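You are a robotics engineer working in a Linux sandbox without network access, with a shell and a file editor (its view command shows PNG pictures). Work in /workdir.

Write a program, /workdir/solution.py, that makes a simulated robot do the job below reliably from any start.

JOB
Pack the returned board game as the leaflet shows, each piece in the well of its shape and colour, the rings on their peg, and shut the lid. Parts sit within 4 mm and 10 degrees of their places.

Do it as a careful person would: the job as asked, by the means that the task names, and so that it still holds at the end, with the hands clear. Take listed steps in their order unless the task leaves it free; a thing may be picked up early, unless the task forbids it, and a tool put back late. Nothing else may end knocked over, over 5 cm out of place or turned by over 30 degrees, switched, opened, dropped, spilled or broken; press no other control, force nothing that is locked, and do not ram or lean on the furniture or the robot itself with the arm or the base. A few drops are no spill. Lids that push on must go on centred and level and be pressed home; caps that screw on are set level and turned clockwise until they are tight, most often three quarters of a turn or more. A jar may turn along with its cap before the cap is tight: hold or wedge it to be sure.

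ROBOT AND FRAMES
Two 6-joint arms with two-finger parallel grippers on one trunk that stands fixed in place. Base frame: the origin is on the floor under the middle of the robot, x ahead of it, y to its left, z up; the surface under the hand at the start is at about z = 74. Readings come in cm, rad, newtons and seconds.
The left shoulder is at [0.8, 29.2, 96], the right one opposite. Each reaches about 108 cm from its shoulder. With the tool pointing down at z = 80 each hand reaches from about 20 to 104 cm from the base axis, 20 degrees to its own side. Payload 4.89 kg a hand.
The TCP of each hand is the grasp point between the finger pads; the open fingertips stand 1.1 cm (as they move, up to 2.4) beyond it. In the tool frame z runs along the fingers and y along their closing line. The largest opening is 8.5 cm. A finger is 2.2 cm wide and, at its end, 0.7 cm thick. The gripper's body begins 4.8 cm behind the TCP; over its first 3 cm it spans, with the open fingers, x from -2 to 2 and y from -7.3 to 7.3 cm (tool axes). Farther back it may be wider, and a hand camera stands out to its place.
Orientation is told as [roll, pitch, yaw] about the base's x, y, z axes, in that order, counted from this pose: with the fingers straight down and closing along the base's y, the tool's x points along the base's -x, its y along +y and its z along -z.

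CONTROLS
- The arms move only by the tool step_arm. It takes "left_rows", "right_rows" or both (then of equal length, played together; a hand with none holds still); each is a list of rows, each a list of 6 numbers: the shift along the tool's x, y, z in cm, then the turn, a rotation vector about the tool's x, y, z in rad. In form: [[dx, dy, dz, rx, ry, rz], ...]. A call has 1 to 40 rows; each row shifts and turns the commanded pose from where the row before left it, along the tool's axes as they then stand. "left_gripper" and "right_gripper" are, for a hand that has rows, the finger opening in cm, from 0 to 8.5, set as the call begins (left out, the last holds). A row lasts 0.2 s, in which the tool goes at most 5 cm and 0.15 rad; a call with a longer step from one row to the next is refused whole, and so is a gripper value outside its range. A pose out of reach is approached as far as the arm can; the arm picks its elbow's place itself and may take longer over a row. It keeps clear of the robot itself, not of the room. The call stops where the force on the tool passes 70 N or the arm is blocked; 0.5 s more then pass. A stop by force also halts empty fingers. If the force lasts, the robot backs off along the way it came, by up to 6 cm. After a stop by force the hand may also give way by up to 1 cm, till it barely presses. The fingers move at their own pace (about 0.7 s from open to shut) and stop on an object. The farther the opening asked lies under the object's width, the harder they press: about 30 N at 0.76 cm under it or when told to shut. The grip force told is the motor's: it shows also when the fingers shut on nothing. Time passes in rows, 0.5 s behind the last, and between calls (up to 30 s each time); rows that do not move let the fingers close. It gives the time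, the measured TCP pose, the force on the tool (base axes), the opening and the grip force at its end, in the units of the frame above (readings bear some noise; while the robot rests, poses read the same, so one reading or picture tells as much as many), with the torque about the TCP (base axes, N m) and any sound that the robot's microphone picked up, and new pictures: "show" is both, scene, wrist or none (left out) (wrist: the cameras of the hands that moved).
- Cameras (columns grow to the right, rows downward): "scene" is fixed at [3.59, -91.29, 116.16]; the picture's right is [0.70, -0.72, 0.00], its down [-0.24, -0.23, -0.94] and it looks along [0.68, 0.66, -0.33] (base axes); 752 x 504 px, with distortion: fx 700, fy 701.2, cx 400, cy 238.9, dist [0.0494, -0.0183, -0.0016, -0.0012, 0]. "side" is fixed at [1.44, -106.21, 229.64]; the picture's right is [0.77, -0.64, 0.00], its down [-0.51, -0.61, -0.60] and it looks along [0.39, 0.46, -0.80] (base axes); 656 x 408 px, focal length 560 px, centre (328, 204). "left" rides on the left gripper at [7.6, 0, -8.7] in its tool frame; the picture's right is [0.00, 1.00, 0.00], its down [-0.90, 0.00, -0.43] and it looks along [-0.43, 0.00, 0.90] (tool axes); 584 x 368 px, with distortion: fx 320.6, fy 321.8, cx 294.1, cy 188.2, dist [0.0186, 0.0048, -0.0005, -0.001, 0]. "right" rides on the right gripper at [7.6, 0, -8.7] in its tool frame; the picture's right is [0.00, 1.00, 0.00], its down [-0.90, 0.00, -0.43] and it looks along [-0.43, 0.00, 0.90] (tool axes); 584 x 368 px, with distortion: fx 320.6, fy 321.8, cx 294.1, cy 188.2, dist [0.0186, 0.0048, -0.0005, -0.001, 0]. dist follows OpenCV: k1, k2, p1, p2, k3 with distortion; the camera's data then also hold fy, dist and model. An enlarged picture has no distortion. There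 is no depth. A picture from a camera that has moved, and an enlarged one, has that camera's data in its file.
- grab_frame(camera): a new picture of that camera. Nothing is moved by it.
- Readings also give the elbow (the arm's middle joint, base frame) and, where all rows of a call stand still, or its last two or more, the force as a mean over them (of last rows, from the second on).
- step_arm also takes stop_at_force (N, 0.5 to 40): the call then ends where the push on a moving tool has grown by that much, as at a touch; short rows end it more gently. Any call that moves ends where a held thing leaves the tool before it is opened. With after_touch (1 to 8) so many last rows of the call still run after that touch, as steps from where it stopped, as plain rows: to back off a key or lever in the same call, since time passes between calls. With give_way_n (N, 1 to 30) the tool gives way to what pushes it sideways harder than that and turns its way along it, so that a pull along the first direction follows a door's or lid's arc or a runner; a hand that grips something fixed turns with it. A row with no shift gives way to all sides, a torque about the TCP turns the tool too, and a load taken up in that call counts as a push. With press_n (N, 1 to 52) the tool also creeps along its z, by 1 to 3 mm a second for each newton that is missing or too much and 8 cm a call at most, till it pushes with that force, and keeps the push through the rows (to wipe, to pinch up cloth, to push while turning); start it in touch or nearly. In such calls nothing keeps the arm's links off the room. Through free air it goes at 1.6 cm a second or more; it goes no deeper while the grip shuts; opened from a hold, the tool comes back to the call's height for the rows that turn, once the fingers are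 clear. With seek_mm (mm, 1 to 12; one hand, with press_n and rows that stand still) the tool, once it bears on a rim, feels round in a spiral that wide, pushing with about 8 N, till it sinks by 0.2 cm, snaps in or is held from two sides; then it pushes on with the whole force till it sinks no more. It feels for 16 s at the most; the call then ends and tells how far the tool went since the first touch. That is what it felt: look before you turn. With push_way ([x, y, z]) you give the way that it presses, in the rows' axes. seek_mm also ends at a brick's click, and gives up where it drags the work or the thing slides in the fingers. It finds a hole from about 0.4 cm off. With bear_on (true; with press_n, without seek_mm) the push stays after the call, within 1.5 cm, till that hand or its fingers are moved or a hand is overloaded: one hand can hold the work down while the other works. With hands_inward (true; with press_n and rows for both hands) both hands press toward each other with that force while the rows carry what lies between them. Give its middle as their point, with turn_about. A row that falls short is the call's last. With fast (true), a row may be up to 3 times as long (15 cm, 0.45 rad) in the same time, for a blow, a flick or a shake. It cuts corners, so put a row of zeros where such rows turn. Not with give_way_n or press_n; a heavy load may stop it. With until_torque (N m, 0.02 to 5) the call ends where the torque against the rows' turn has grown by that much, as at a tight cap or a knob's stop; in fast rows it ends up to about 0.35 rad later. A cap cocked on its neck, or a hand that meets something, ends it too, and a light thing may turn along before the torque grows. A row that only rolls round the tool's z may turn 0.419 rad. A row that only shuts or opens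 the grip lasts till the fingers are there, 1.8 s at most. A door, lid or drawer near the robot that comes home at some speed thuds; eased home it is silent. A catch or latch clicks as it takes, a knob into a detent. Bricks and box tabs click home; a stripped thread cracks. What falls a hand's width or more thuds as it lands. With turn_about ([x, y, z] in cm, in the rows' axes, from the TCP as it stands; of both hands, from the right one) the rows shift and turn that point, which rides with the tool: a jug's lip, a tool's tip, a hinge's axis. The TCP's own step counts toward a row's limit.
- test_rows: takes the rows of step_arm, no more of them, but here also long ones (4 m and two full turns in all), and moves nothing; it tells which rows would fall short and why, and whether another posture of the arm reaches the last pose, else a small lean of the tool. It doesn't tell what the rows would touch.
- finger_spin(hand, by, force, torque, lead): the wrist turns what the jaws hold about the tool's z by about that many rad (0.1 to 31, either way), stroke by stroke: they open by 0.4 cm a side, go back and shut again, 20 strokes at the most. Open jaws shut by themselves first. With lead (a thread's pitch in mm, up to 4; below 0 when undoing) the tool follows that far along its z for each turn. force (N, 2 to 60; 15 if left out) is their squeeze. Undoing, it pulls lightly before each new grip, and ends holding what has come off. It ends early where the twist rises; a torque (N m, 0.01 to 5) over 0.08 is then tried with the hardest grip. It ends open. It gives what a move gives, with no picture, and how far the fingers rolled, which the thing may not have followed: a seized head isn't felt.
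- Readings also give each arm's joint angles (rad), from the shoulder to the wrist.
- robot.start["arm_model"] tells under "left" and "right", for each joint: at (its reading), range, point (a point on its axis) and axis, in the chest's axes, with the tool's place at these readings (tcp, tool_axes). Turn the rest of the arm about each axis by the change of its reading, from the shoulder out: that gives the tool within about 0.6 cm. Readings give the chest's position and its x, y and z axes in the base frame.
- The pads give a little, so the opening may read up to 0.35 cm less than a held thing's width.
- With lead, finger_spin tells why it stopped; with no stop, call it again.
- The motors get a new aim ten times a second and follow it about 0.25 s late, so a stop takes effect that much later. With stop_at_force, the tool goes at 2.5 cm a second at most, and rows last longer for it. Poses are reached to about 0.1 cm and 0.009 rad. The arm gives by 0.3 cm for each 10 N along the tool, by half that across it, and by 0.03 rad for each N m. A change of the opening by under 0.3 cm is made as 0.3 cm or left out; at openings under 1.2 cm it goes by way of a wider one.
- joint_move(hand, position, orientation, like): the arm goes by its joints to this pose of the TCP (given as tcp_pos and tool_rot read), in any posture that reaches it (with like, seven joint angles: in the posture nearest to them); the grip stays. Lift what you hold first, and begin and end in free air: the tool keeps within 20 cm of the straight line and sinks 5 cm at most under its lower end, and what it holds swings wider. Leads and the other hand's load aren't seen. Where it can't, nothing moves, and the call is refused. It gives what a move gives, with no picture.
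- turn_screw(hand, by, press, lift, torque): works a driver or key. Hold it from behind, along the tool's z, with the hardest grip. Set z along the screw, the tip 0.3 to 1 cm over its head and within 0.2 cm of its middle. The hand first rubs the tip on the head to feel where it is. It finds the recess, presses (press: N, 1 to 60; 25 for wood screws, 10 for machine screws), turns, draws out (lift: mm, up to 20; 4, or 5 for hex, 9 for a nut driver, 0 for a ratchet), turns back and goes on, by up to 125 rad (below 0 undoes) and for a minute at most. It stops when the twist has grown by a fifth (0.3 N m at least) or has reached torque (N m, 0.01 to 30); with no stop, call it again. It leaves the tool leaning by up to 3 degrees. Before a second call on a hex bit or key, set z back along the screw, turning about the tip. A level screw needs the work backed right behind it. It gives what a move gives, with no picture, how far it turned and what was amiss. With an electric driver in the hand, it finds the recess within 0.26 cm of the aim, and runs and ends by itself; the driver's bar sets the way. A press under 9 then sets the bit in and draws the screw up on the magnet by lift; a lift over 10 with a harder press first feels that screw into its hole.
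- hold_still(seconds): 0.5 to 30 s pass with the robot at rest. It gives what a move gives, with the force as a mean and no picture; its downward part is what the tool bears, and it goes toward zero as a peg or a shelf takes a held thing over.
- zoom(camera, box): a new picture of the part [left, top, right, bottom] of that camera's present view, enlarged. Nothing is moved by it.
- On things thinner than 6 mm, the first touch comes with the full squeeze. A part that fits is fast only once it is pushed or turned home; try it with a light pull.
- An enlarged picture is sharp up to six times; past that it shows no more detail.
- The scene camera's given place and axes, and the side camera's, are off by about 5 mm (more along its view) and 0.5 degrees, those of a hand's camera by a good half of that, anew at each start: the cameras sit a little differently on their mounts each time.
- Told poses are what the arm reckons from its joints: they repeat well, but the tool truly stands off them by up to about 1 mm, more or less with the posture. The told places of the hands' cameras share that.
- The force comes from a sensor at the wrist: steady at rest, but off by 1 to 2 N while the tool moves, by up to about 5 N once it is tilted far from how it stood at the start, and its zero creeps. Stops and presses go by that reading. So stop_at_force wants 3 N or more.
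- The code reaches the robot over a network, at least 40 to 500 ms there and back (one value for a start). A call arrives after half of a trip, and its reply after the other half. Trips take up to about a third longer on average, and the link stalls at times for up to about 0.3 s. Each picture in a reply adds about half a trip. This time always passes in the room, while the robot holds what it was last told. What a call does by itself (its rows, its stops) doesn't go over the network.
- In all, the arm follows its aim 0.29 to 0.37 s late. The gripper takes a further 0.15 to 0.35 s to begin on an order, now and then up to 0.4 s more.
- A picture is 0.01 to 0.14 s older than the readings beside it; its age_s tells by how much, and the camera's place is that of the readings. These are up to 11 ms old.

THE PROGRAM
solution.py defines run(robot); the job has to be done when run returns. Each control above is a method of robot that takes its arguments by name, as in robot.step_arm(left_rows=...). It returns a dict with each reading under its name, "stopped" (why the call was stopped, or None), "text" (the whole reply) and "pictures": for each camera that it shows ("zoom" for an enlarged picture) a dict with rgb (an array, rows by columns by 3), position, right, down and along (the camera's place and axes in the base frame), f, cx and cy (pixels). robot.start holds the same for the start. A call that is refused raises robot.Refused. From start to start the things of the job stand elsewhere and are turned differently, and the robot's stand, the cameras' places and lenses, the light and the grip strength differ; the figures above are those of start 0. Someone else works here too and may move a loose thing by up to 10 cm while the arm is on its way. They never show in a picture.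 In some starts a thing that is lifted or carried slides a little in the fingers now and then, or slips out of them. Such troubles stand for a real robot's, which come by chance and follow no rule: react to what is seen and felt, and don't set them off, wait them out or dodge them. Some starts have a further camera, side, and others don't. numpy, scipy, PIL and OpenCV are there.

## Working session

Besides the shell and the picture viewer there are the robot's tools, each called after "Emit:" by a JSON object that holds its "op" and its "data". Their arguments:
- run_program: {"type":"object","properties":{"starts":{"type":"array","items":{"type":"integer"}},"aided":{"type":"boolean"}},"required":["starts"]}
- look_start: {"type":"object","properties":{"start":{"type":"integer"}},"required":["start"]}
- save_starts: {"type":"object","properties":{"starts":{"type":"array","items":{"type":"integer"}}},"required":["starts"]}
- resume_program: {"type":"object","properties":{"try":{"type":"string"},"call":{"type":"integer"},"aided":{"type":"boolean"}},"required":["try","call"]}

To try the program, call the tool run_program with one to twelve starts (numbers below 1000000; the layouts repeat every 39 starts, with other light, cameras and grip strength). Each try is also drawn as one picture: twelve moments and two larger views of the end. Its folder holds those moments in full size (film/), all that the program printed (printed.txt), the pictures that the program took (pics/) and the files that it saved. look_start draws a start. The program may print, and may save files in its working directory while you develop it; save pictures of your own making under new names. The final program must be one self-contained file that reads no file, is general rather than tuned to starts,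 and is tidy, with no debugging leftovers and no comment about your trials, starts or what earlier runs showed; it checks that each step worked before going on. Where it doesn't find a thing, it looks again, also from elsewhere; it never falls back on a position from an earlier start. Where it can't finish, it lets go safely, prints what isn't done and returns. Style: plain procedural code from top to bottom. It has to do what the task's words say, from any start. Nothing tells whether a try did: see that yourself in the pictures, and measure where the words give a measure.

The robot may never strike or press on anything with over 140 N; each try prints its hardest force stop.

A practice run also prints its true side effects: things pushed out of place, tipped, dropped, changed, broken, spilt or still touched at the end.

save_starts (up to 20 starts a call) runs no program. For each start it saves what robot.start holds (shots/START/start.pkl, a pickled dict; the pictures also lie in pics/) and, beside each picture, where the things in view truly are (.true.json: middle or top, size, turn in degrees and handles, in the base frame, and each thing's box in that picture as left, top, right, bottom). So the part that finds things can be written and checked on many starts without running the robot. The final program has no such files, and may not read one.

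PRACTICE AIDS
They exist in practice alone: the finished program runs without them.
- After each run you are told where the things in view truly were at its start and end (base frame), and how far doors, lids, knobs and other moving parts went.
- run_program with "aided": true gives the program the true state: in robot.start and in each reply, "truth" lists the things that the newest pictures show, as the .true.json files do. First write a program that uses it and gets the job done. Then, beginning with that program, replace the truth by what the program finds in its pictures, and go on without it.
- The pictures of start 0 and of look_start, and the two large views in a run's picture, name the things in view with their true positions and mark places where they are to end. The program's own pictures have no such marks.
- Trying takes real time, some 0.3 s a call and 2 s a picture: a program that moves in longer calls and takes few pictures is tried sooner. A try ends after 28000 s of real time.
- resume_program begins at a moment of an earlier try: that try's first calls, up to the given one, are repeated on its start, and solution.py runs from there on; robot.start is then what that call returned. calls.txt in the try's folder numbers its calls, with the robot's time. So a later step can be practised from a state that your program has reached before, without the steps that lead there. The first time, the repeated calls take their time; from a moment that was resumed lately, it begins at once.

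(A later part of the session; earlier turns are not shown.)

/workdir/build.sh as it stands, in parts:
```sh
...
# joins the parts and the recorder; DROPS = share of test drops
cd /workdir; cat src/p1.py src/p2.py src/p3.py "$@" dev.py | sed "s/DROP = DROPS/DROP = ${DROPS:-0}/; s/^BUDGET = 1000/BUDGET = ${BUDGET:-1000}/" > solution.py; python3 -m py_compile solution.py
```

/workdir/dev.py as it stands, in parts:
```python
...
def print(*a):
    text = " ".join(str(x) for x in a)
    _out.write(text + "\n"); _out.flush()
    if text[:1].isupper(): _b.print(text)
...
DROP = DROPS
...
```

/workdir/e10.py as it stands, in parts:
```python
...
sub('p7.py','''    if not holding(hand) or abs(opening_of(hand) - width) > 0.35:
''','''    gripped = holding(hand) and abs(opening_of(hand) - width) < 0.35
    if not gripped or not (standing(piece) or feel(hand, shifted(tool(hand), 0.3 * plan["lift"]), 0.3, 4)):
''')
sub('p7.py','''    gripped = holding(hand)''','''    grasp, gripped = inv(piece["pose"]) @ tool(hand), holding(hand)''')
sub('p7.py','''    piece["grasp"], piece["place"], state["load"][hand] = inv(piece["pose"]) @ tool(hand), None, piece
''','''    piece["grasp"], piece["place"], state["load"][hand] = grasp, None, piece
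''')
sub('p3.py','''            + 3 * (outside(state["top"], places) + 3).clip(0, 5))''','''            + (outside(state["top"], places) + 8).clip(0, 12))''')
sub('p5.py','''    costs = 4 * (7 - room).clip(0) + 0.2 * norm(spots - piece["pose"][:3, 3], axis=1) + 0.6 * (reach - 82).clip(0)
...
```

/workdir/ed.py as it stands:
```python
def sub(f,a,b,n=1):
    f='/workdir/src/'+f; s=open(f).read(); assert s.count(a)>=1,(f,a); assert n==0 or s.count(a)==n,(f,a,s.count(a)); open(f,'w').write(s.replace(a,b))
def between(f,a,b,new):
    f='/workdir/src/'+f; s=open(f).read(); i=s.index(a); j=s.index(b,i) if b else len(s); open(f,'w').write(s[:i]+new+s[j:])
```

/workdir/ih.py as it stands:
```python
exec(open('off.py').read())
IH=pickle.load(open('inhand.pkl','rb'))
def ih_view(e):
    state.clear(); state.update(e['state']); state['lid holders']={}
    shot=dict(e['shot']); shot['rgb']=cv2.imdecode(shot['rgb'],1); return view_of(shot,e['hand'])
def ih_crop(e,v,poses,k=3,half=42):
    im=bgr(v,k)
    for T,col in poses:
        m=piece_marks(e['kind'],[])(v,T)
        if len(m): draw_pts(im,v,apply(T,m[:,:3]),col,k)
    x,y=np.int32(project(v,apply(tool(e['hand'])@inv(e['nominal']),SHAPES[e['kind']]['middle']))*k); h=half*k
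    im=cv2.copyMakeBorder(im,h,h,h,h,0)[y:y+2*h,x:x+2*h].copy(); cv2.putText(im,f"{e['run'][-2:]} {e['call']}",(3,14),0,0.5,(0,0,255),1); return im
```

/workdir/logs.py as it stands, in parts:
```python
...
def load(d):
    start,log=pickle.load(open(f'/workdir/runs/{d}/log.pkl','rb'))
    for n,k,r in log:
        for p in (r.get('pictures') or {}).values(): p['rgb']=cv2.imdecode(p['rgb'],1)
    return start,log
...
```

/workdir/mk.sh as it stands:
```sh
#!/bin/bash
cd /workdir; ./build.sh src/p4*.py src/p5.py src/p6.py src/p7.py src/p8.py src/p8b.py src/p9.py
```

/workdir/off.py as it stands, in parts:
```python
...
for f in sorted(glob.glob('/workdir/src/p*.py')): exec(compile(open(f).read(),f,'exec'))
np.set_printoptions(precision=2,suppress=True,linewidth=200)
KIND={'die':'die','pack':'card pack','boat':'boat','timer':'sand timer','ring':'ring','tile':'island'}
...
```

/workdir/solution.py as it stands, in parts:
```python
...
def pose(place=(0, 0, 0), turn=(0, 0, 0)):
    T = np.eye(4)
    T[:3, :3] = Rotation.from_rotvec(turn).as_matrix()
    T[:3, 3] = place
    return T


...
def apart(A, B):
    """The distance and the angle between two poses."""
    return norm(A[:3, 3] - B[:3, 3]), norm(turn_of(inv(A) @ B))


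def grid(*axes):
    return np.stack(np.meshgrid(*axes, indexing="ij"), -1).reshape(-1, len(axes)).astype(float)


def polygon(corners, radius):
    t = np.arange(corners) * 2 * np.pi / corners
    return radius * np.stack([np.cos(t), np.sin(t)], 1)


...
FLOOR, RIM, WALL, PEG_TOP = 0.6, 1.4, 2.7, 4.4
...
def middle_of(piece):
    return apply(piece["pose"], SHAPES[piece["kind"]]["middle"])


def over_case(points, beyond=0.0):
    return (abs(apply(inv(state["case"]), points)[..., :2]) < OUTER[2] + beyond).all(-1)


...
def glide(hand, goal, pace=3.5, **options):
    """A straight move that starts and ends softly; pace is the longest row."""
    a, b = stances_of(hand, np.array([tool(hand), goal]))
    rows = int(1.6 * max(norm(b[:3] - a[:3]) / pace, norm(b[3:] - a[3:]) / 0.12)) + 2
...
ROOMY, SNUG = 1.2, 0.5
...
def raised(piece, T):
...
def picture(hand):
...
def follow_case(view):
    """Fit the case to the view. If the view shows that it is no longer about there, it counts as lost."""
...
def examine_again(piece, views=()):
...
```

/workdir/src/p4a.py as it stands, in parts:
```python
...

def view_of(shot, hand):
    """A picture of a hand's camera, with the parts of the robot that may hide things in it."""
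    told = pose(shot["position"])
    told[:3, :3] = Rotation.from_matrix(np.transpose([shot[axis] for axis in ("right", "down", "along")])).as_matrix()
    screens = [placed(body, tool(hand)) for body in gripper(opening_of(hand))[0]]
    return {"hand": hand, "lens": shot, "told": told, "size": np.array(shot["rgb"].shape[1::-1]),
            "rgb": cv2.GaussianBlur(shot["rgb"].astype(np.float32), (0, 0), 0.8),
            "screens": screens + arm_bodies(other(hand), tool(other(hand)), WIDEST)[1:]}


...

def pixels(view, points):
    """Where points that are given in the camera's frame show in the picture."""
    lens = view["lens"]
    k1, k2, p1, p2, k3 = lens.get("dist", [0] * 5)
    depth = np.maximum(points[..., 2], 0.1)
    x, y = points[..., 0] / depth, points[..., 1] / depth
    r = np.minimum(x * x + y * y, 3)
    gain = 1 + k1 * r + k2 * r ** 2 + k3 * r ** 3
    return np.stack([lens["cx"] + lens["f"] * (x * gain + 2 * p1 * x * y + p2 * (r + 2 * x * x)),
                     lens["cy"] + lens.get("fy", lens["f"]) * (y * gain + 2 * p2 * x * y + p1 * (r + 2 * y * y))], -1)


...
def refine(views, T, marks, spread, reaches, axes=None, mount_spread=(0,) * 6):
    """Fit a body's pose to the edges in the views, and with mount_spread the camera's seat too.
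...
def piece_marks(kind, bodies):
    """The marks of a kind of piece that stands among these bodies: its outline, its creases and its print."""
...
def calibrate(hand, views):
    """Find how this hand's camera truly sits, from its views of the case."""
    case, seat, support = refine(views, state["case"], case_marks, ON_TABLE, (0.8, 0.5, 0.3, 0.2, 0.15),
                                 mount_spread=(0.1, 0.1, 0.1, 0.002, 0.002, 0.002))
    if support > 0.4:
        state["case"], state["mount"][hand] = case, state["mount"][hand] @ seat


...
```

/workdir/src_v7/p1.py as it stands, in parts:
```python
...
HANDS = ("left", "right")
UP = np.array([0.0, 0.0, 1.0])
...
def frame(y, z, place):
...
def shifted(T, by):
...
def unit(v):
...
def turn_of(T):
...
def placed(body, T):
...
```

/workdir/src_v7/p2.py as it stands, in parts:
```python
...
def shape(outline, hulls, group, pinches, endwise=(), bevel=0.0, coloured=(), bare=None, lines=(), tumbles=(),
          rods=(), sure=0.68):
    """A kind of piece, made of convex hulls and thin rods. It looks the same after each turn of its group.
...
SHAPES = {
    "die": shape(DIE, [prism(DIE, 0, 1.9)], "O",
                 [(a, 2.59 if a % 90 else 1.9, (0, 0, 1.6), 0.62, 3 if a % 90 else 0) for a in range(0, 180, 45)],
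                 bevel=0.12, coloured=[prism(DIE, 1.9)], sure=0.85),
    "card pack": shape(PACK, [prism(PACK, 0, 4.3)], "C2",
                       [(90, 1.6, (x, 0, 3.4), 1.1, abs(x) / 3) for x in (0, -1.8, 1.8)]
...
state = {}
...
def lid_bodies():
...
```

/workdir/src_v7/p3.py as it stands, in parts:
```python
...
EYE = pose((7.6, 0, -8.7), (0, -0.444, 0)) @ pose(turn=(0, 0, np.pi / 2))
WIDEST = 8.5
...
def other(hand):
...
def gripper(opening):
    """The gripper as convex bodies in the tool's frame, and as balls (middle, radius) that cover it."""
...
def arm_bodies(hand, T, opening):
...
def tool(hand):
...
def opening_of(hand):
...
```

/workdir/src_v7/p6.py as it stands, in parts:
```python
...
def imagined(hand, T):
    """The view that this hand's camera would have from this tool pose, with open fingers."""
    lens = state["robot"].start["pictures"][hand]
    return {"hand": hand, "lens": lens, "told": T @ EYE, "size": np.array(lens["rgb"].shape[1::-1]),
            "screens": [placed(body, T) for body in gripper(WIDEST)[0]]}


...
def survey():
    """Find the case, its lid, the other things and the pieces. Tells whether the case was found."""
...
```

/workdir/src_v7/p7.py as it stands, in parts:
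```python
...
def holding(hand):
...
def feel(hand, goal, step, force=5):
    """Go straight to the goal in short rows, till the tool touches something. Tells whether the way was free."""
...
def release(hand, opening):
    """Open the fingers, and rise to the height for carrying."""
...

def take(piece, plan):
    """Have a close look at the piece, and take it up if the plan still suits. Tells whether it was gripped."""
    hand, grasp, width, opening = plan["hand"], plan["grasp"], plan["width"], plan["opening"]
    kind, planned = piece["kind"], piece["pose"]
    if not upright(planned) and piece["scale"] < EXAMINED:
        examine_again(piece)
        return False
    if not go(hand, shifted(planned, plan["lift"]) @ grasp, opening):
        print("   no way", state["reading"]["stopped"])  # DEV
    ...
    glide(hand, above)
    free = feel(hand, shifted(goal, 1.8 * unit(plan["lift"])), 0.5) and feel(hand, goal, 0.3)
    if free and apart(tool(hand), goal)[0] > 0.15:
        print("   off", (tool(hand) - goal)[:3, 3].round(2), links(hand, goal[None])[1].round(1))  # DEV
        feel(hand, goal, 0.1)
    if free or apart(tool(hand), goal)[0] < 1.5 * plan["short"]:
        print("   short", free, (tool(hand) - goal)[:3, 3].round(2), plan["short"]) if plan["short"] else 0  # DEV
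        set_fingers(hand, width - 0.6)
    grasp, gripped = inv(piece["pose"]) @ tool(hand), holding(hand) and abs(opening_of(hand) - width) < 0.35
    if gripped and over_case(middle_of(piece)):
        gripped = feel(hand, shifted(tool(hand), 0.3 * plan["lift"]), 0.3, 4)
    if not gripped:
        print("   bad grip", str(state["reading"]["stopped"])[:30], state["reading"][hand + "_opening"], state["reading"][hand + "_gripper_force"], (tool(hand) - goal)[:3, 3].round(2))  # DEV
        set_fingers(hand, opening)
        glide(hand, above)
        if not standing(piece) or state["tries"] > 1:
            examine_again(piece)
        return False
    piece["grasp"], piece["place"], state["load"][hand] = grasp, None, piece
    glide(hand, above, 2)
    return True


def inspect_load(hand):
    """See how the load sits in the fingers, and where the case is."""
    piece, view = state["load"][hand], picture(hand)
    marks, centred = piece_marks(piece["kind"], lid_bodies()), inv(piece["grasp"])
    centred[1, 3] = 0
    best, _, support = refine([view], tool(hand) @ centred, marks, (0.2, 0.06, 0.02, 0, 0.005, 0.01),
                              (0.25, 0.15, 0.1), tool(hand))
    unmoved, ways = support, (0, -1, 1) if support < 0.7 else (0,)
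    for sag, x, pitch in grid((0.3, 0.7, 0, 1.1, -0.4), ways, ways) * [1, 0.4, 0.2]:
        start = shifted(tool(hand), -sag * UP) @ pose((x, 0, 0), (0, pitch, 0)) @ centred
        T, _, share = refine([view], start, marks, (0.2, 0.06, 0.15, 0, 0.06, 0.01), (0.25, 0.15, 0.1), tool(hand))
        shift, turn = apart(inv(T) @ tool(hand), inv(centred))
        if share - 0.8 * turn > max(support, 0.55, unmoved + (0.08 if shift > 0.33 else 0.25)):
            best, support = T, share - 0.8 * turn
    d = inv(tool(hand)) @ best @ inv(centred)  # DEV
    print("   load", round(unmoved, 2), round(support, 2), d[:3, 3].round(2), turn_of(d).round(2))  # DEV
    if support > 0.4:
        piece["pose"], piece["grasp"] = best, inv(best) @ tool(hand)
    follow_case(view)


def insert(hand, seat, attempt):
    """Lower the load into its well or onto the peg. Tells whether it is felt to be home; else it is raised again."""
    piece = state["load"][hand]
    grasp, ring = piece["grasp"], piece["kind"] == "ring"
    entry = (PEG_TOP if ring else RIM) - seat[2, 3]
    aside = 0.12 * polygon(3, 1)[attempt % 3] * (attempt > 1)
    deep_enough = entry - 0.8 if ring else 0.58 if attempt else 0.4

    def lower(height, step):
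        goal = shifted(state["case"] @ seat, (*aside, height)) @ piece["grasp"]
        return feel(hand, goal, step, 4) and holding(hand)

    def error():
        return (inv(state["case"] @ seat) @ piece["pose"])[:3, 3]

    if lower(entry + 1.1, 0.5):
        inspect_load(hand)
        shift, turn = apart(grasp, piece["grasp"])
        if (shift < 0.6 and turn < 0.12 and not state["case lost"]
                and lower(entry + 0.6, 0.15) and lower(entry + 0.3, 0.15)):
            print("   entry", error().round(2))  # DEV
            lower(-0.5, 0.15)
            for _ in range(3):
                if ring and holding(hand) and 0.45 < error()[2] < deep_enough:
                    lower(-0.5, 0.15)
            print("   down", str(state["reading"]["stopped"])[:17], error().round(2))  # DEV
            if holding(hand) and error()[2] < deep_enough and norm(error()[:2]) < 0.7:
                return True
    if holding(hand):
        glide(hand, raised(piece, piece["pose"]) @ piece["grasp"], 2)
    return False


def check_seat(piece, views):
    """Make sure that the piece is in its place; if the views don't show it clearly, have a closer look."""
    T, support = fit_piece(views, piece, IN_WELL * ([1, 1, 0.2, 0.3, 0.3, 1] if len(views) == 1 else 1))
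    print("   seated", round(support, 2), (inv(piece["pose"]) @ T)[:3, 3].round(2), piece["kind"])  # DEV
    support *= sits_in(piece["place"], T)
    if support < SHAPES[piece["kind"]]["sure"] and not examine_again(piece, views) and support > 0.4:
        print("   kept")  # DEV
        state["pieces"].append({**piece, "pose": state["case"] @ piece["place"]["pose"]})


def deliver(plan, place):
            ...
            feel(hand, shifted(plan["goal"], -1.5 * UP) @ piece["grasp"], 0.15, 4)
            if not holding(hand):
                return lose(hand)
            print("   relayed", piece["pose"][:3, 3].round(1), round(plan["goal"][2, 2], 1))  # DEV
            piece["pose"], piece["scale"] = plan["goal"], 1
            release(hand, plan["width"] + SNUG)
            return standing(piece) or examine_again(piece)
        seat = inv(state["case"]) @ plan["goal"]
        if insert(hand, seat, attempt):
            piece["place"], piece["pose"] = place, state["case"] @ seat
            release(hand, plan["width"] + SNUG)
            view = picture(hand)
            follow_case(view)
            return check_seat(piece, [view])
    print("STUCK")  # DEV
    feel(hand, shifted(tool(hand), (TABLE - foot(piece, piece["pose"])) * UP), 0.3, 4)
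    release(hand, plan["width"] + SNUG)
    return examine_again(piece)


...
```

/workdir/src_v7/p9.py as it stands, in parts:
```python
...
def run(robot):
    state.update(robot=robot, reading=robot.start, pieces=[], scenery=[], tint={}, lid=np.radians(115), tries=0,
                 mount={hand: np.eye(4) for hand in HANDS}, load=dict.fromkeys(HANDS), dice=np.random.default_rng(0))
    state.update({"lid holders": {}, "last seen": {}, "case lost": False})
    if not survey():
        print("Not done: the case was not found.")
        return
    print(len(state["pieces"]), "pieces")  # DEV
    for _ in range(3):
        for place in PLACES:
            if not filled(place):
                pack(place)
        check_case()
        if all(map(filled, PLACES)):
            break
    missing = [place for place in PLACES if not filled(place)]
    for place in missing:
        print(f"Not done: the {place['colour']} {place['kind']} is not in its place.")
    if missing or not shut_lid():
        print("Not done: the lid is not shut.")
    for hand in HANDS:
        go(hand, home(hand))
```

View /workdir/v/a.png

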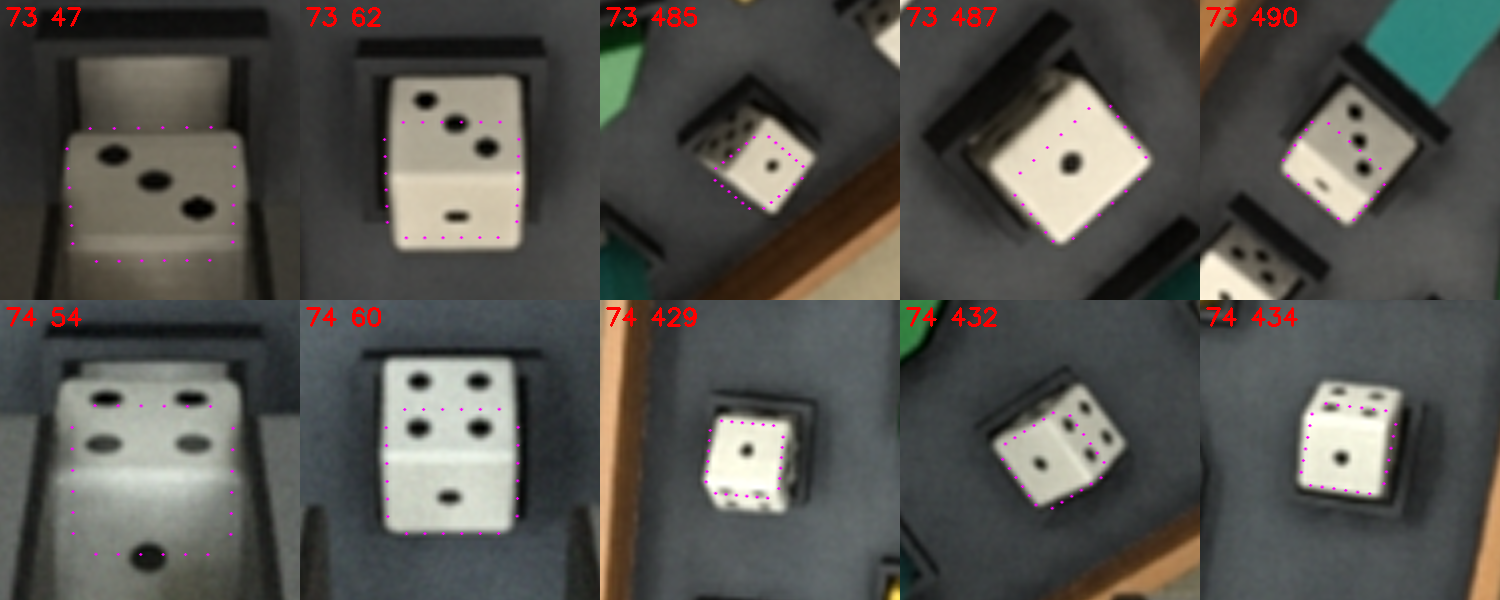

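```bash
cd /workdir && cp -r src src_v8 && python3 - <<'E'
from ed import *
between('p4a.py','def view_of(shot, hand):','def pixels(view, points):','''def told_mount(hand):
    """The camera's pose in the tool's frame, as it is told at the start."""
    shot = state["robot"].start["pictures"][hand]
    return inv(tool(hand)) @ frame(unit(np.array(shot["down"])), unit(np.array(shot["along"])), shot["position"])


def view_of(shot, hand):
    """A picture of a hand's camera, with the parts of the robot that may hide things in it."""
    screens = [placed(body, tool(hand)) for body in gripper(opening_of(hand))[0]]
    return {"hand": hand, "lens": shot, "tool": tool(hand), "size": np.array(shot["rgb"].shape[1::-1]),
            "rgb": cv2.GaussianBlur(shot["rgb"].astype(np.float32), (0, 0), 0.8),
            "screens": screens + arm_bodies(other(hand), tool(other(hand)), WIDEST)[1:]}


def camera(view):
    return view["tool"] @ state["mount"][view["hand"]]


''')
sub('p6.py','"told": T @ EYE,','"tool": T,')
E
grep -n "told\|mount" src/*.py | grep -v "^src/p4a.py.*mount_spread"; cat logs.py; python3 - <<'E'
import pickle,numpy as np,glob
np.set_printoptions(precision=5,suppress=True)
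for d in ['033_start73','033_start80']:
    start,log=pickle.load(open(f'/workdir/runs/{d}/log.pkl','rb'))
    for h in ('left','right'):
        p=start['pictures'][h]; R=np.array([p['right'],p['down'],p['along']]); print(p['position'],R,abs(R@R.T-np.eye(3)).max(), start[h+'_tcp_pos'],start[h+'_tool_rot'])
E
```

```text
src/p4a.py:9:def told_mount(hand):
src/p4a.py:10:    """The camera's pose in the tool's frame, as it is told at the start."""
src/p4a.py:24:    return view["tool"] @ state["mount"][view["hand"]]
src/p4a.py:325:        state["case"], state["mount"][hand] = case, state["mount"][hand] @ seat
src/p6.py:278:        print("calibrated", hand, len(own), state["mount"][hand][:3, 3].round(2))  # DEV
src/p9.py:59:                 mount={hand: np.eye(4) for hand in HANDS}, load=dict.fromkeys(HANDS), dice=np.random.default_rng(0))
src/t_run.py:3:                 mount={hand: np.eye(4) for hand in HANDS}, load=dict.fromkeys(HANDS))
import pickle,cv2,numpy as np
def load(d):
    start,log=pickle.load(open(f'/workdir/runs/{d}/log.pkl','rb'))
    for n,k,r in log:
        for p in (r.get('pictures') or {}).values(): p['rgb']=cv2.imdecode(p['rgb'],1)
    return start,log
def pics(d):
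    s,l=load(d); return [(c,p,r) for n,k,r in l for c,p in (r.get('pictures') or {}).items()]
[ 58.34  16.2  110.59] [[ 0.0001  1.      0.0001]
 [ 0.9027 -0.0001  0.4303]
 [ 0.4303 -0.     -0.9027]] 4.7239999999999995e-05 [65.92, 16.11, 102.04] [0.0, 0.0, 0.0]
[ 60.07 -41.51 114.72] [[ 0.0013  1.     -0.0005]
 [ 0.9032 -0.001   0.4293]
 [ 0.4293 -0.001  -0.9032]] 6.97300000001011e-05 [67.77, -41.53, 106.11] [0.0, 0.0, 0.0]
[ 54.82  24.23 116.13] [[-0.0004  1.     -0.0007]
 [ 0.9032  0.0007  0.4291]
 [ 0.4291 -0.0004 -0.9032]] 0.00010279000000001925 [62.35, 24.2, 107.51] [0.0, 0.0, 0.0]
[ 59.89 -25.57 114.89] [[-0.0013  1.     -0.0009]
 [ 0.9031  0.0015  0.4294]
 [ 0.4294 -0.0003 -0.9031]] 6.048999999999991e-05 [67.56, -25.61, 106.24] [0.0, 0.0, 0.0]
```

```bash
cd /workdir && python3 - <<'E'
from ed import *
between('p9.py','    state.update(robot=robot, reading=robot.start','    if not survey():','''    state.update(robot=robot, reading=robot.start, pieces=[], scenery=[], tint={}, lid=np.radians(115), tries=0,
                 load=dict.fromkeys(HANDS), dice=np.random.default_rng(0))
    state.update({"mount": {hand: told_mount(hand) for hand in HANDS}, "lid holders": {}, "last seen": {},
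                  "case lost": False})
''')
sub('p4a.py','mount_spread=(0.1, 0.1, 0.1, 0.002, 0.002, 0.002))','mount_spread=(0.15, 0.15, 0.15, 0.002, 0.002, 0.002))')
s=open('off.py').read()
s=s.replace("np.set_printoptions(precision=2","""_view_of=view_of
def view_of(shot,hand):
    v=_view_of(shot,hand); v['told']=frame(unit(np.array(shot['down'])),unit(np.array(shot['along'])),shot['position']); return v
def camera(view):
    M=state['mount'][view['hand']]
    return view['tool']@M if norm(M[:3,3])>3 else view.get('told',view['tool']@EYE)@M
np.set_printoptions(precision=2""",1)
open('off.py','w').write(s)
E
cat > w20.py <<'E'
exec(open('ih.py').read())
# one-way fits of every in-hand picture, from the nominal grasp
out=[]
part=int(sys.argv[1])
for i,e in enumerate(IH):
    if i%2!=part: continue
    v=ih_view(e); hand=e['hand']; marks=piece_marks(e['kind'],lid_bodies()); c=inv(e['nominal']); c[1,3]=0; T0=tool(hand)@c
    y=tool(hand)[:3,1]; axes=frame(y,unit(UP-y*y[2]),tool(hand)[:3,3])
    R=(0.25,0.15,0.1)
    A,_,a=refine([v],T0,marks,(0.1,0.06,0,0,0,0.01),R,axes)
    best=(None,-1)
    for sag in (0,0.3,0.6,0.9):
        B,_,b=refine([v],shifted(T0,-sag*axes[:3,2]),marks,(0,0.06,0.15,0,0.02,0.01),R,axes)
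        if b>best[1]: best=(B,b)
    B,b=best
    da=inv(axes)@A@inv(T0)@axes; db=inv(axes)@B@inv(T0)@axes
    sight=axes[:3,:3].T@unit(tool(hand)[:3,3]-camera(v)[:3,3])
    out.append(dict(i=i,a=a,b=b,da=da,db=db,sight=sight,up=T0[2,2]))
pickle.dump(out,open(f'/tmp/w20_{part}.pkl','wb'))
E
export OMP_NUM_THREADS=1; time (python3 w20.py 0 & python3 w20.py 1; wait)
cat > w21.py <<'E'
exec(open('ih.py').read())
O=sorted(pickle.load(open('/tmp/w20_0.pkl','rb'))+pickle.load(open('/tmp/w20_1.pkl','rb')),key=lambda o:o['i'])
for k in SHAPES:
    S=[o for o in O if IH[o['i']]['kind']==k and o['up']>0.99]
    x=np.array([o['da'][0,3]*np.sign(o['sight'][0]) for o in S]); a=np.array([o['a'] for o in S]); b=np.array([o['b'] for o in S]); z=np.array([o['db'][2,3] for o in S])
    print(k,len(S),'x',np.percentile(x,[1,5,25,50,75,95,99]),'a',np.percentile(a,[1,5,25,50]),'z',np.percentile(z,[1,5,50,95,99]))
for o in O:
    e=IH[o['i']]
    if o['db'][2,3]<-0.2 or o['a']<0.55 or abs(o['da'][0,3])>0.15:
        print(o['i'],e['run'][-2:],e['call'],e['n'],e['kind'][:6],'a %.2f x %.2f'%(o['a'],o['da'][0,3]*np.sign(o['sight'][0])),'b %.2f z %.2f p %.2f'%(o['b'],o['db'][2,3],turn_of(o['db'])[1]),'sight %.2f'%abs(o['sight'][0]),'up %.2f'%o['up'])
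E
python3 w21.py
```

```text
die 133 x [-0.07 -0.06 -0.03 -0.    0.03  0.09  0.14] a [0.51 0.61 0.73 0.87] z [-0.9  -0.51 -0.06  0.03  0.09]
card pack 97 x [-0.14 -0.13 -0.06 -0.02  0.03  0.09  0.14] a [0.61 0.68 0.82 0.89] z [-0.44 -0.18 -0.06  0.02  0.04]
boat 204 x [-0.23 -0.17 -0.08 -0.02  0.04  0.13  0.17] a [0.47 0.72 0.88 0.93] z [-0.53 -0.31 -0.06  0.1   0.13]
sand timer 51 x [-0.07 -0.05 -0.03 -0.02  0.    0.06  0.12] a [0.56 0.6  0.69 0.73] z [-0.09 -0.08 -0.04  0.06  0.13]
ring 160 x [-0.14 -0.07 -0.02  0.    0.03  0.07  0.1 ] a [0.68 0.78 0.86 0.9 ] z [-0.21 -0.09 -0.01  0.07  0.1 ]
island 146 x [-0.22 -0.15 -0.04 -0.01  0.02  0.06  0.08] a [0.49 0.71 0.86 0.92] z [-0.42 -0.26 -0.03  0.06  0.08]
beacon 234 x [-0.28 -0.21 -0.04  0.01  0.04  0.09  0.12] a [0.45 0.62 0.73 0.79] z [-0.75 -0.62 -0.    0.08  0.12]
15 60 203 0 boat a 0.39 x -0.05 b 0.53 z -0.44 p 0.02 sight 0.57 up 1.00
16 60 206 1 boat a 0.50 x -0.09 b 0.64 z -0.53 p 0.02 sight 0.56 up 1.00
63 61 170 0 boat a 1.00 x -0.17 b 0.85 z -0.00 p 0.08 sight 0.15 up 1.00
90 61 455 0 die a 0.65 x 0.07 b 0.96 z -0.80 p -0.02 sight 0.23 up 1.00
91 61 458 1 die a 0.62 x 0.04 b 1.00 z -0.51 p -0.02 sight 0.23 up 1.00
100 62 120 0 boat a 1.00 x 0.17 b 0.71 z -0.06 p -0.05 sight 0.65 up 1.00
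120 62 347 0 island a 0.93 x -0.19 b 0.95 z -0.17 p 0.00 sight 0.86 up 1.00
121 62 350 1 island a 0.84 x -0.18 b 0.83 z -0.14 p 0.00 sight 0.85 up 1.00
139 63 209 0 boat a 0.92 x -0.23 b 0.82 z -0.20 p 0.04 sight 0.67 up 1.00
140 63 212 1 boat a 0.87 x -0.19 b 0.81 z -0.26 p 0.02 sight 0.67 up 1.00
142 63 252 0 boat a 0.94 x -0.10 b 0.87 z -0.25 p -0.00 sight 0.56 up 1.00
144 63 271 0 boat a 0.89 x -0.22 b 0.83 z -0.27 p 0.02 sight 0.66 up 1.00
145 63 274 1 boat a 0.92 x -0.16 b 0.88 z -0.22 p 0.01 sight 0.66 up 1.00
147 63 293 1 boat a 0.74 x -0.11 b 1.03 z -0.33 p -0.01 sight 0.65 up 1.00
148 63 299 2 boat a 0.82 x -0.06 b 0.99 z -0.30 p -0.01 sight 0.65 up 1.00
149 63 302 3 boat a 0.74 x -0.06 b 1.02 z -0.30 p -0.01 sight 0.65 up 1.00
213 65 46 1 die a 0.49 x -0.00 b 0.88 z -0.10 p -0.03 sight 0.64 up 1.00
245 65 354 0 island a 0.64 x 0.03 b 0.67 z -0.34 p -0.02 sight 0.15 up 1.00
254 65 429 1 beacon a 0.69 x 0.17 b 0.67 z 0.17 p -0.01 sight 0.75 up 1.00
259 66 107 0 card p a 0.60 x -0.04 b 0.88 z -0.36 p -0.02 sight 0.75 up 1.00
260 66 110 1 card p a 0.68 x -0.06 b 0.88 z -0.35 p -0.02 sight 0.75 up 1.00
265 66 193 0 boat a 0.53 x -0.15 b 1.04 z -0.33 p -0.04 sight 0.76 up 1.00
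266 66 196 1 boat a 0.51 x -0.18 b 0.94 z -0.33 p -0.03 sight 0.73 up 1.00
267 66 212 0 boat a 0.89 x 0.16 b 0.66 z 0.11 p -0.04 sight 0.66 up 1.00
285 66 456 0 island a 0.76 x -0.27 b 0.62 z -0.26 p -0.04 sight 0.41 up 1.00
336 67 463 0 die a 0.87 x 0.02 b 0.96 z -0.66 p -0.03 sight 0.33 up 1.00
346 68 146 0 boat a 0.60 x -0.14 b 0.96 z -0.30 p -0.01 sight 0.68 up 1.00
347 68 149 1 boat a 0.59 x -0.18 b 0.95 z -0.26 p -0.00 sight 0.66 up 1.00
350 68 184 0 boat a 0.40 x 0.01 b 0.91 z -0.58 p -0.00 sight 0.67 up 1.00
351 68 187 1 boat a 0.47 x 0.05 b 0.85 z -0.63 p 0.00 sight 0.64 up 1.00
364 68 335 0 island a 0.45 x -0.21 b 0.90 z -0.41 p -0.01 sight 0.67 up 1.00
365 68 338 1 island a 0.31 x -0.23 b 0.92 z -0.40 p -0.01 sight 0.68 up 1.00
369 68 421 0 beacon a 0.68 x -0.20 b 0.65 z -0.35 p -0.01 sight 0.28 up 1.00
437 70 224 0 ring a 0.89 x -0.18 b 0.91 z -0.32 p 0.01 sight 0.55 up 1.00
438 70 227 1 ring a 0.89 x -0.15 b 1.01 z -0.27 p 0.01 sight 0.55 up 1.00
445 70 297 0 island a 0.54 x -0.14 b 1.00 z -0.25 p -0.01 sight 0.65 up 1.00
446 70 300 1 island a 0.57 x -0.18 b 0.86 z -0.25 p 0.01 sight 0.67 up 1.00
447 70 316 0 island a 0.67 x -0.15 b 0.90 z -0.28 p -0.01 sight 0.66 up 1.00
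448 70 319 1 island a 0.68 x -0.20 b 0.98 z -0.33 p -0.00 sight 0.65 up 1.00
465 71 132 0 boat a 1.03 x -0.20 b 1.01 z -0.22 p 0.03 sight 0.64 up 1.00
466 71 135 1 boat a 1.01 x -0.19 b 0.92 z -0.19 p 0.03 sight 0.65 up 1.00
469 71 169 0 boat a 0.94 x 0.16 b 0.73 z 0.12 p -0.04 sight 0.64 up 1.00
500 72 75 3 die a 0.86 x -0.07 b 1.00 z -0.20 p -0.02 sight 0.68 up 1.00
540 73 53 2 die a 0.73 x -0.05 b 0.95 z -0.21 p -0.02 sight 0.73 up 1.00
553 73 186 0 boat a 0.83 x 0.12 b 0.88 z -0.52 p -0.05 sight 0.16 up 1.00
554 73 189 1 boat a 0.90 x 0.15 b 0.66 z -0.27 p -0.06 sight 0.15 up 1.00
572 73 384 0 beacon a 0.89 x -0.14 b 0.67 z -0.42 p 0.02 sight 0.30 up 1.00
573 73 387 1 beacon a 0.91 x -0.12 b 0.75 z -0.30 p 0.02 sight 0.29 up 1.00
574 73 406 0 beacon a 0.77 x -0.11 b 0.53 z -0.67 p 0.07 sight 0.03 up 1.00
577 73 418 3 beacon a 0.78 x -0.17 b 0.44 z -0.06 p 0.06 sight 0.02 up 1.00
633 75 153 0 boat a 1.02 x 0.21 b 0.71 z -0.08 p -0.05 sight 0.76 up 1.00
634 75 156 1 boat a 0.94 x 0.19 b 0.66 z 0.08 p -0.01 sight 0.76 up 1.00
637 75 224 0 boat a 0.95 x -0.17 b 0.88 z -0.19 p 0.02 sight 0.67 up 1.00
638 75 227 1 boat a 0.93 x -0.16 b 0.84 z -0.14 p 0.02 sight 0.67 up 1.00
677 76 169 0 boat a 0.92 x -0.16 b 0.90 z -0.19 p 0.02 sight 0.67 up 1.00
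707 77 76 0 die a 0.80 x -0.01 b 0.85 z -0.97 p 0.02 sight 0.12 up 1.00
708 77 79 1 die a 0.00 x -0.00 b 0.00 z 0.00 p 0.00 sight 0.17 up 1.00
714 77 155 0 card p a 0.91 x -0.07 b 0.86 z -0.25 p 0.01 sight 0.66 up 1.00
723 77 249 0 boat a 0.84 x -0.23 b 0.81 z -0.21 p 0.05 sight 0.45 up 1.00
724 77 252 1 boat a 0.89 x -0.25 b 0.77 z -0.34 p 0.04 sight 0.45 up 1.00
742 77 454 1 beacon a 0.49 x -0.12 b 0.60 z -0.17 p 0.01 sight 0.76 up 1.00
791 79 63 3 die a 0.69 x -0.07 b 0.77 z -0.95 p 0.01 sight 0.81 up 1.00
792 79 84 0 die a 0.69 x 0.14 b 0.62 z -0.62 p -0.01 sight 0.99 up 1.00
794 79 93 2 die a 0.94 x 0.18 b 0.62 z -0.59 p -0.01 sight 0.99 up 1.00
795 79 96 3 die a 0.62 x 0.02 b 0.53 z -0.52 p 0.00 sight 0.99 up 1.00
796 79 116 0 card p a 0.81 x 0.15 b 0.72 z -0.08 p -0.05 sight 0.66 up 1.00
800 79 156 0 boat a 0.84 x -0.13 b 0.96 z -0.32 p 0.01 sight 0.55 up 1.00
801 79 159 1 boat a 0.82 x -0.17 b 0.96 z -0.34 p 0.01 sight 0.55 up 1.00
802 79 176 0 boat a 0.65 x -0.14 b 0.91 z -0.25 p -0.01 sight 0.66 up 1.00
803 79 179 1 boat a 0.76 x -0.16 b 0.69 z -0.22 p -0.00 sight 0.66 up 1.00
823 79 385 1 beacon a 0.44 x 0.02 b 0.46 z -0.06 p -0.01 sight 0.67 up 1.00
824 79 403 0 beacon a 0.81 x -0.28 b 0.54 z -0.66 p 0.05 sight 0.30 up 1.00
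825 79 406 1 beacon a 0.73 x -0.24 b 0.42 z -0.63 p 0.05 sight 0.30 up 1.00
826 79 412 2 beacon a 0.92 x -0.29 b 0.50 z -0.73 p 0.05 sight 0.30 up 1.00
827 79 415 3 beacon a 0.76 x -0.27 b 0.47 z -0.72 p 0.04 sight 0.30 up 1.00
828 79 421 4 beacon a 0.89 x -0.29 b 0.54 z -0.75 p 0.05 sight 0.30 up 1.00
829 79 424 5 beacon a 0.32 x 0.04 b 0.35 z -0.78 p 0.05 sight 0.30 up 1.00
830 79 430 6 beacon a 0.95 x -0.27 b 0.60 z -0.66 p 0.05 sight 0.30 up 1.00
831 79 433 7 beacon a 0.81 x -0.29 b 0.40 z -0.75 p 0.05 sight 0.30 up 1.00
832 79 439 8 beacon a 0.90 x -0.27 b 0.53 z -0.73 p 0.05 sight 0.29 up 1.00
833 79 442 9 beacon a 0.32 x -0.05 b 0.43 z -0.64 p 0.06 sight 0.30 up 1.00
834 79 448 10 beacon a 0.86 x -0.27 b 0.56 z -0.72 p 0.05 sight 0.29 up 1.00
835 79 454 11 beacon a 0.91 x -0.16 b 0.69 z -0.48 p 0.03 sight 0.29 up 1.00
836 79 471 0 beacon a 0.95 x -0.20 b 0.66 z -0.47 p 0.04 sight 0.30 up 1.00
837 79 474 1 beacon a 0.84 x -0.17 b 0.60 z -0.41 p 0.04 sight 0.30 up 1.00
838 79 480 2 beacon a 0.91 x -0.21 b 0.65 z -0.53 p 0.04 sight 0.30 up 1.00
839 79 483 3 beacon a 0.82 x -0.21 b 0.54 z -0.47 p 0.04 sight 0.29 up 1.00
840 79 489 4 beacon a 0.92 x -0.20 b 0.67 z -0.53 p 0.04 sight 0.30 up 1.00
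841 79 492 5 beacon a 0.81 x -0.22 b 0.49 z -0.56 p 0.04 sight 0.30 up 1.00
842 79 498 6 beacon a 0.95 x -0.19 b 0.68 z -0.50 p 0.03 sight 0.29 up 1.00
843 79 501 7 beacon a 0.77 x -0.19 b 0.49 z -0.45 p 0.04 sight 0.29 up 1.00
844 79 507 8 beacon a 0.95 x -0.21 b 0.68 z -0.56 p 0.04 sight 0.29 up 1.00
845 79 510 9 beacon a 0.86 x -0.23 b 0.58 z -0.58 p 0.04 sight 0.30 up 1.00
846 79 516 10 beacon a 0.90 x -0.22 b 0.61 z -0.61 p 0.03 sight 0.30 up 1.00
848 79 538 0 beacon a 0.91 x -0.16 b 0.72 z -0.41 p 0.03 sight 0.31 up 1.00
849 79 541 1 beacon a 0.81 x -0.17 b 0.63 z -0.43 p 0.03 sight 0.30 up 1.00
850 79 547 2 beacon a 0.85 x -0.19 b 0.69 z -0.49 p 0.04 sight 0.30 up 1.00
851 79 550 3 beacon a 0.80 x -0.18 b 0.60 z -0.41 p 0.04 sight 0.30 up 1.00
852 79 556 4 beacon a 0.87 x -0.17 b 0.70 z -0.45 p 0.03 sight 0.30 up 1.00
853 79 559 5 beacon a 0.78 x -0.18 b 0.58 z -0.49 p 0.03 sight 0.30 up 1.00
854 79 565 6 beacon a 0.90 x -0.20 b 0.67 z -0.52 p 0.04 sight 0.30 up 1.00
855 79 568 7 beacon a 0.84 x -0.19 b 0.64 z -0.44 p 0.04 sight 0.30 up 1.00
856 79 574 8 beacon a 0.89 x -0.18 b 0.69 z -0.47 p 0.04 sight 0.30 up 1.00
857 79 577 9 beacon a 0.82 x -0.18 b 0.62 z -0.50 p 0.03 sight 0.31 up 1.00
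858 79 583 10 beacon a 0.85 x -0.17 b 0.68 z -0.47 p 0.03 sight 0.30 up 1.00
879 80 146 1 boat a 0.80 x -0.01 b 1.00 z -0.24 p 0.00 sight 0.19 up 1.00
900 80 374 1 beacon a 0.89 x -0.07 b 0.72 z -0.22 p 0.02 sight 0.19 up 1.00
921 81 182 0 boat a 0.80 x 0.11 b 0.98 z -0.22 p -0.05 sight 0.03 up 1.00
936 81 331 0 island a 0.80 x -0.03 b 0.69 z -0.48 p -0.06 sight 0.31 up 1.00
937 81 334 1 island a 0.87 x -0.04 b 0.74 z -0.42 p -0.05 sight 0.31 up 1.00
954 82 112 0 card p a 0.62 x -0.16 b 0.84 z -0.44 p 0.01 sight 0.66 up 1.00
955 82 115 1 card p a 0.73 x -0.14 b 0.87 z -0.49 p -0.00 sight 0.65 up 1.00
963 82 210 1 boat a 0.68 x -0.17 b 0.94 z -0.27 p 0.02 sight 0.66 up 1.00
964 82 244 0 sand t a 0.54 x 0.10 b 0.61 z 0.06 p 0.00 sight 0.99 up 1.00
978 82 372 0 beacon a 0.53 x -0.16 b 0.68 z -0.18 p -0.00 sight 0.76 up 1.00
979 82 375 1 beacon a 0.61 x -0.10 b 0.70 z -0.22 p -0.01 sight 0.77 up 1.00
real	0m22.242s
user	0m42.607s
sys	0m0.849s
```

```bash
cd /workdir && python3 - <<'E'
from ed import *
sub('p7.py','''def take(piece, plan):''','''def fit_load(view, kind, T, spread):
    """The pose near T in which a gripped piece's edges fit the view, and the share of them that fit.

    The spreads count along and about upright axes whose y is the closing line.
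    """
    y, place = view["tool"][:3, 1], view["tool"][:3, 3]
    T, _, support = refine([view], T, piece_marks(kind, lid_bodies()), spread, (0.25, 0.15, 0.1),
                           frame(y, unit(UP - y * y[2]), place))
    return T, support


def take(piece, plan):''')
sub('p7.py','''    grasp, gripped = inv(piece["pose"]) @ tool(hand), holding(hand) and abs(opening_of(hand) - width) < 0.35
    if gripped and over_case(middle_of(piece)):
        gripped = feel(hand, shifted(tool(hand), 0.3 * plan["lift"]), 0.3, 4)
''','''    gripped = holding(hand) and abs(opening_of(hand) - width) < 0.35
    if gripped:
        grasp = grasp @ pose((inv(goal) @ tool(hand))[:3, 3] * [1, 0, 1])
        T, support = fit_load(picture(hand), kind, tool(hand) @ inv(grasp), (0.15, 0.06, 0, 0, 0.005, 0.01))
        print("   grip", round(support, 2), (inv(tool(hand)) @ T @ grasp)[:3, 3].round(2))  # DEV
        grasp = inv(T) @ tool(hand) if support > 0.5 else grasp
        gripped = not over_case(middle_of(piece)) or feel(hand, shifted(tool(hand), 0.3 * plan["lift"]), 0.3, 4)
''')
sub('p7.py','''    piece["grasp"], piece["place"], state["load"][hand] = grasp, None, piece
''','''    piece.update({"grasp": grasp, "first grasp": grasp, "place": None})
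    state["load"][hand] = piece
''')
between('p7.py','def inspect_load(hand):','def insert(','''# How a load may have moved in the fingers: how unlikely that is, its shift, sag and pitch, and the spreads.
SLIDES = ([(0, (0, 0, 0), (0, 0.03, 0, 0, 0, 0.005))]
          + [(0.08, (0, sag, 0), (0, 0.03, 0.15, 0, 0.02, 0.005)) for sag in (0, 0.3, 0.6, 0.9)]
          + [(0.22, (x, 0, 0), (0.15, 0.03, 0, 0, 0.02, 0.005)) for x in (0, -0.35, 0.35)]
          + [(0.35, slide, (0.2, 0.06, 0.15, 0, 0.06, 0.01))
             for slide in grid((0, -0.4, 0.4), (0, 0.4, 0.9, -0.4), (0, -0.2, 0.2))])


def inspect_load(hand):
    """See how the load sits in the fingers, and where the case is."""
    piece, view = state["load"][hand], picture(hand)
    best, merit = piece["pose"], 0.25
    log = []  # DEV
    for cost, (x, sag, pitch), spread in SLIDES:
        if merit + cost < 0.95:
            start = shifted(tool(hand), -sag * UP) @ pose((x, 0, 0), (0, pitch, 0)) @ inv(piece["grasp"])
            T, support = fit_load(view, piece["kind"], start, spread)
            log.append((cost, support))  # DEV
            support -= cost + 0.8 * apart(T, piece["pose"])[1]
            if support > merit:
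                best, merit = T, support
    d = inv(tool(hand)) @ best @ piece["first grasp"]  # DEV
    print("   load", *[round(max(s for c, s in log if c == cost), 2) for cost in sorted({c for c, s in log})], d[:3, 3].round(2), turn_of(d).round(2))  # DEV
    piece["pose"], piece["grasp"] = best, inv(best) @ tool(hand)
    follow_case(view)


def slide_of(piece):
    """How far the load seems to have moved in the fingers since it was gripped."""
    return apart(piece["grasp"], piece["first grasp"])[0]


''')
between('p7.py','def insert(','def check_seat(','''def insert(hand, seat, attempt):
    """Lower the load into its well or onto the peg, or raise it again if it isn't felt to go in.

    Returns by how much it went deeper than it had to, or None.
    """
    piece = state["load"][hand]
    grasp, ring = piece["grasp"], piece["kind"] == "ring"
    entry = (PEG_TOP if ring else RIM) - seat[2, 3]
    aside = (0, 0, 0.13, 0.13, 0.13)[attempt] * polygon(3, 1)[attempt % 3]
    deep_enough = entry - (0.8 if ring else 0.25)

    def lower(height, step):
        goal = shifted(state["case"] @ seat, (*aside, height)) @ piece["grasp"]
        return feel(hand, goal, step, 4) and holding(hand)

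    def error():
        return (inv(state["case"] @ seat) @ piece["pose"])[:3, 3]

    if lower(entry + 1.1, 0.5):
        inspect_load(hand)
        shift, turn = apart(grasp, piece["grasp"])
        if (shift < 0.6 and turn < 0.12 and not state["case lost"]
                and lower(entry + 0.6, 0.15) and lower(entry + 0.3, 0.15)):
            print("   entry", error().round(2))  # DEV
            lower(-0.5 - slide_of(piece), 0.15)
            for _ in range(3):
                if ring and holding(hand) and 0.45 < error()[2] < deep_enough:
                    lower(-0.5, 0.15)
            print("   down", str(state["reading"]["stopped"])[:17], error().round(2), round(slide_of(piece), 2))  # DEV
            if holding(hand) and error()[2] < deep_enough and norm(error()[:2]) < 0.7:
                return deep_enough - error()[2]
    if holding(hand):
        glide(hand, raised(piece, piece["pose"]) @ piece["grasp"], 2)
    return None


''')
sub('p7.py','''        if insert(hand, seat, attempt):
            piece["place"], piece["pose"] = place, state["case"] @ seat
            release(hand, plan["width"] + SNUG)
            view = picture(hand)
            follow_case(view)
            return check_seat(piece, [view])
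''','''        margin = insert(hand, seat, attempt)
        if margin:
            felt = margin > slide_of(piece)
            print("   doubt") if not felt else 0  # DEV
            piece["place"], piece["pose"] = place, state["case"] @ seat
            release(hand, plan["width"] + SNUG)
            view = picture(hand)
            follow_case(view)
            return check_seat(piece, [view]) if felt else examine_again(piece, [view])
''')
sub('p7.py','aside = (0, 0, 0.13, 0.13, 0.13)[attempt] * polygon(3, 1)[attempt % 3]','aside = 0.13 * polygon(3, 1)[attempt % 3] * (attempt > 1)')
s=open('dev.py').read()
s+='''
COCK = COCKS
_insert, _check_seat, _cocked = insert, check_seat, {}
def insert(hand, seat, attempt):
    piece = state["load"][hand]
    rng = np.random.default_rng(int(state["case"][0, 3] * 1000) + len(state["robot"].log))
    key = tuple(seat[:3, 3].round(1))
    if COCK and key not in _cocked and piece["kind"] != "ring":
        _cocked[key] = rng.random() < (0.9 if piece["kind"] == "die" else 0.35)
        if _cocked[key]:
            a = rng.uniform(0, 6.28); off = rng.uniform(0.3, 0.6) * np.array([np.cos(a), np.sin(a)])
            for h, step in ((2.0, 0.5), (0.0, 0.15)):
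                feel(hand, shifted(state["case"] @ seat, (*off, h)) @ piece["grasp"], step, 4)
            print("   TESTCOCK", off.round(2), (inv(state["case"] @ seat) @ piece["pose"])[:3, 3].round(2))
            return 9 if COCK == 2 else 1e-6
    return _insert(hand, seat, attempt)
def check_seat(piece, views):
    if COCK != 2: return _check_seat(piece, views)
if COCK == 2: shut_lid = lambda: True
'''
open('dev.py','w').write(s)
b=open('build.sh').read().replace('s/DROP = DROPS/DROP = ${DROPS:-0}/;','s/DROP = DROPS/DROP = ${DROPS:-0}/; s/COCK = COCKS/COCK = ${COCK:-0}/;'); open('build.sh','w').write(b)
E
sed -i 's/return 9 if COCK == 2 else 1e-6/return 9 if COCK == 2 else -1/' dev.py; COCK=2 BUDGET=1500 ./mk.sh; grep -n "^COCK" solution.py; python3 lint.py solution.py | tail -5
```

```text
2259:COCK = 2
blank 2238 def run(robot):
blank 2247 def deliver(plan, place):
blank 2261 def insert(hand, seat, attempt):
blank 2274 def check_seat(piece, views):
2277 lines
```

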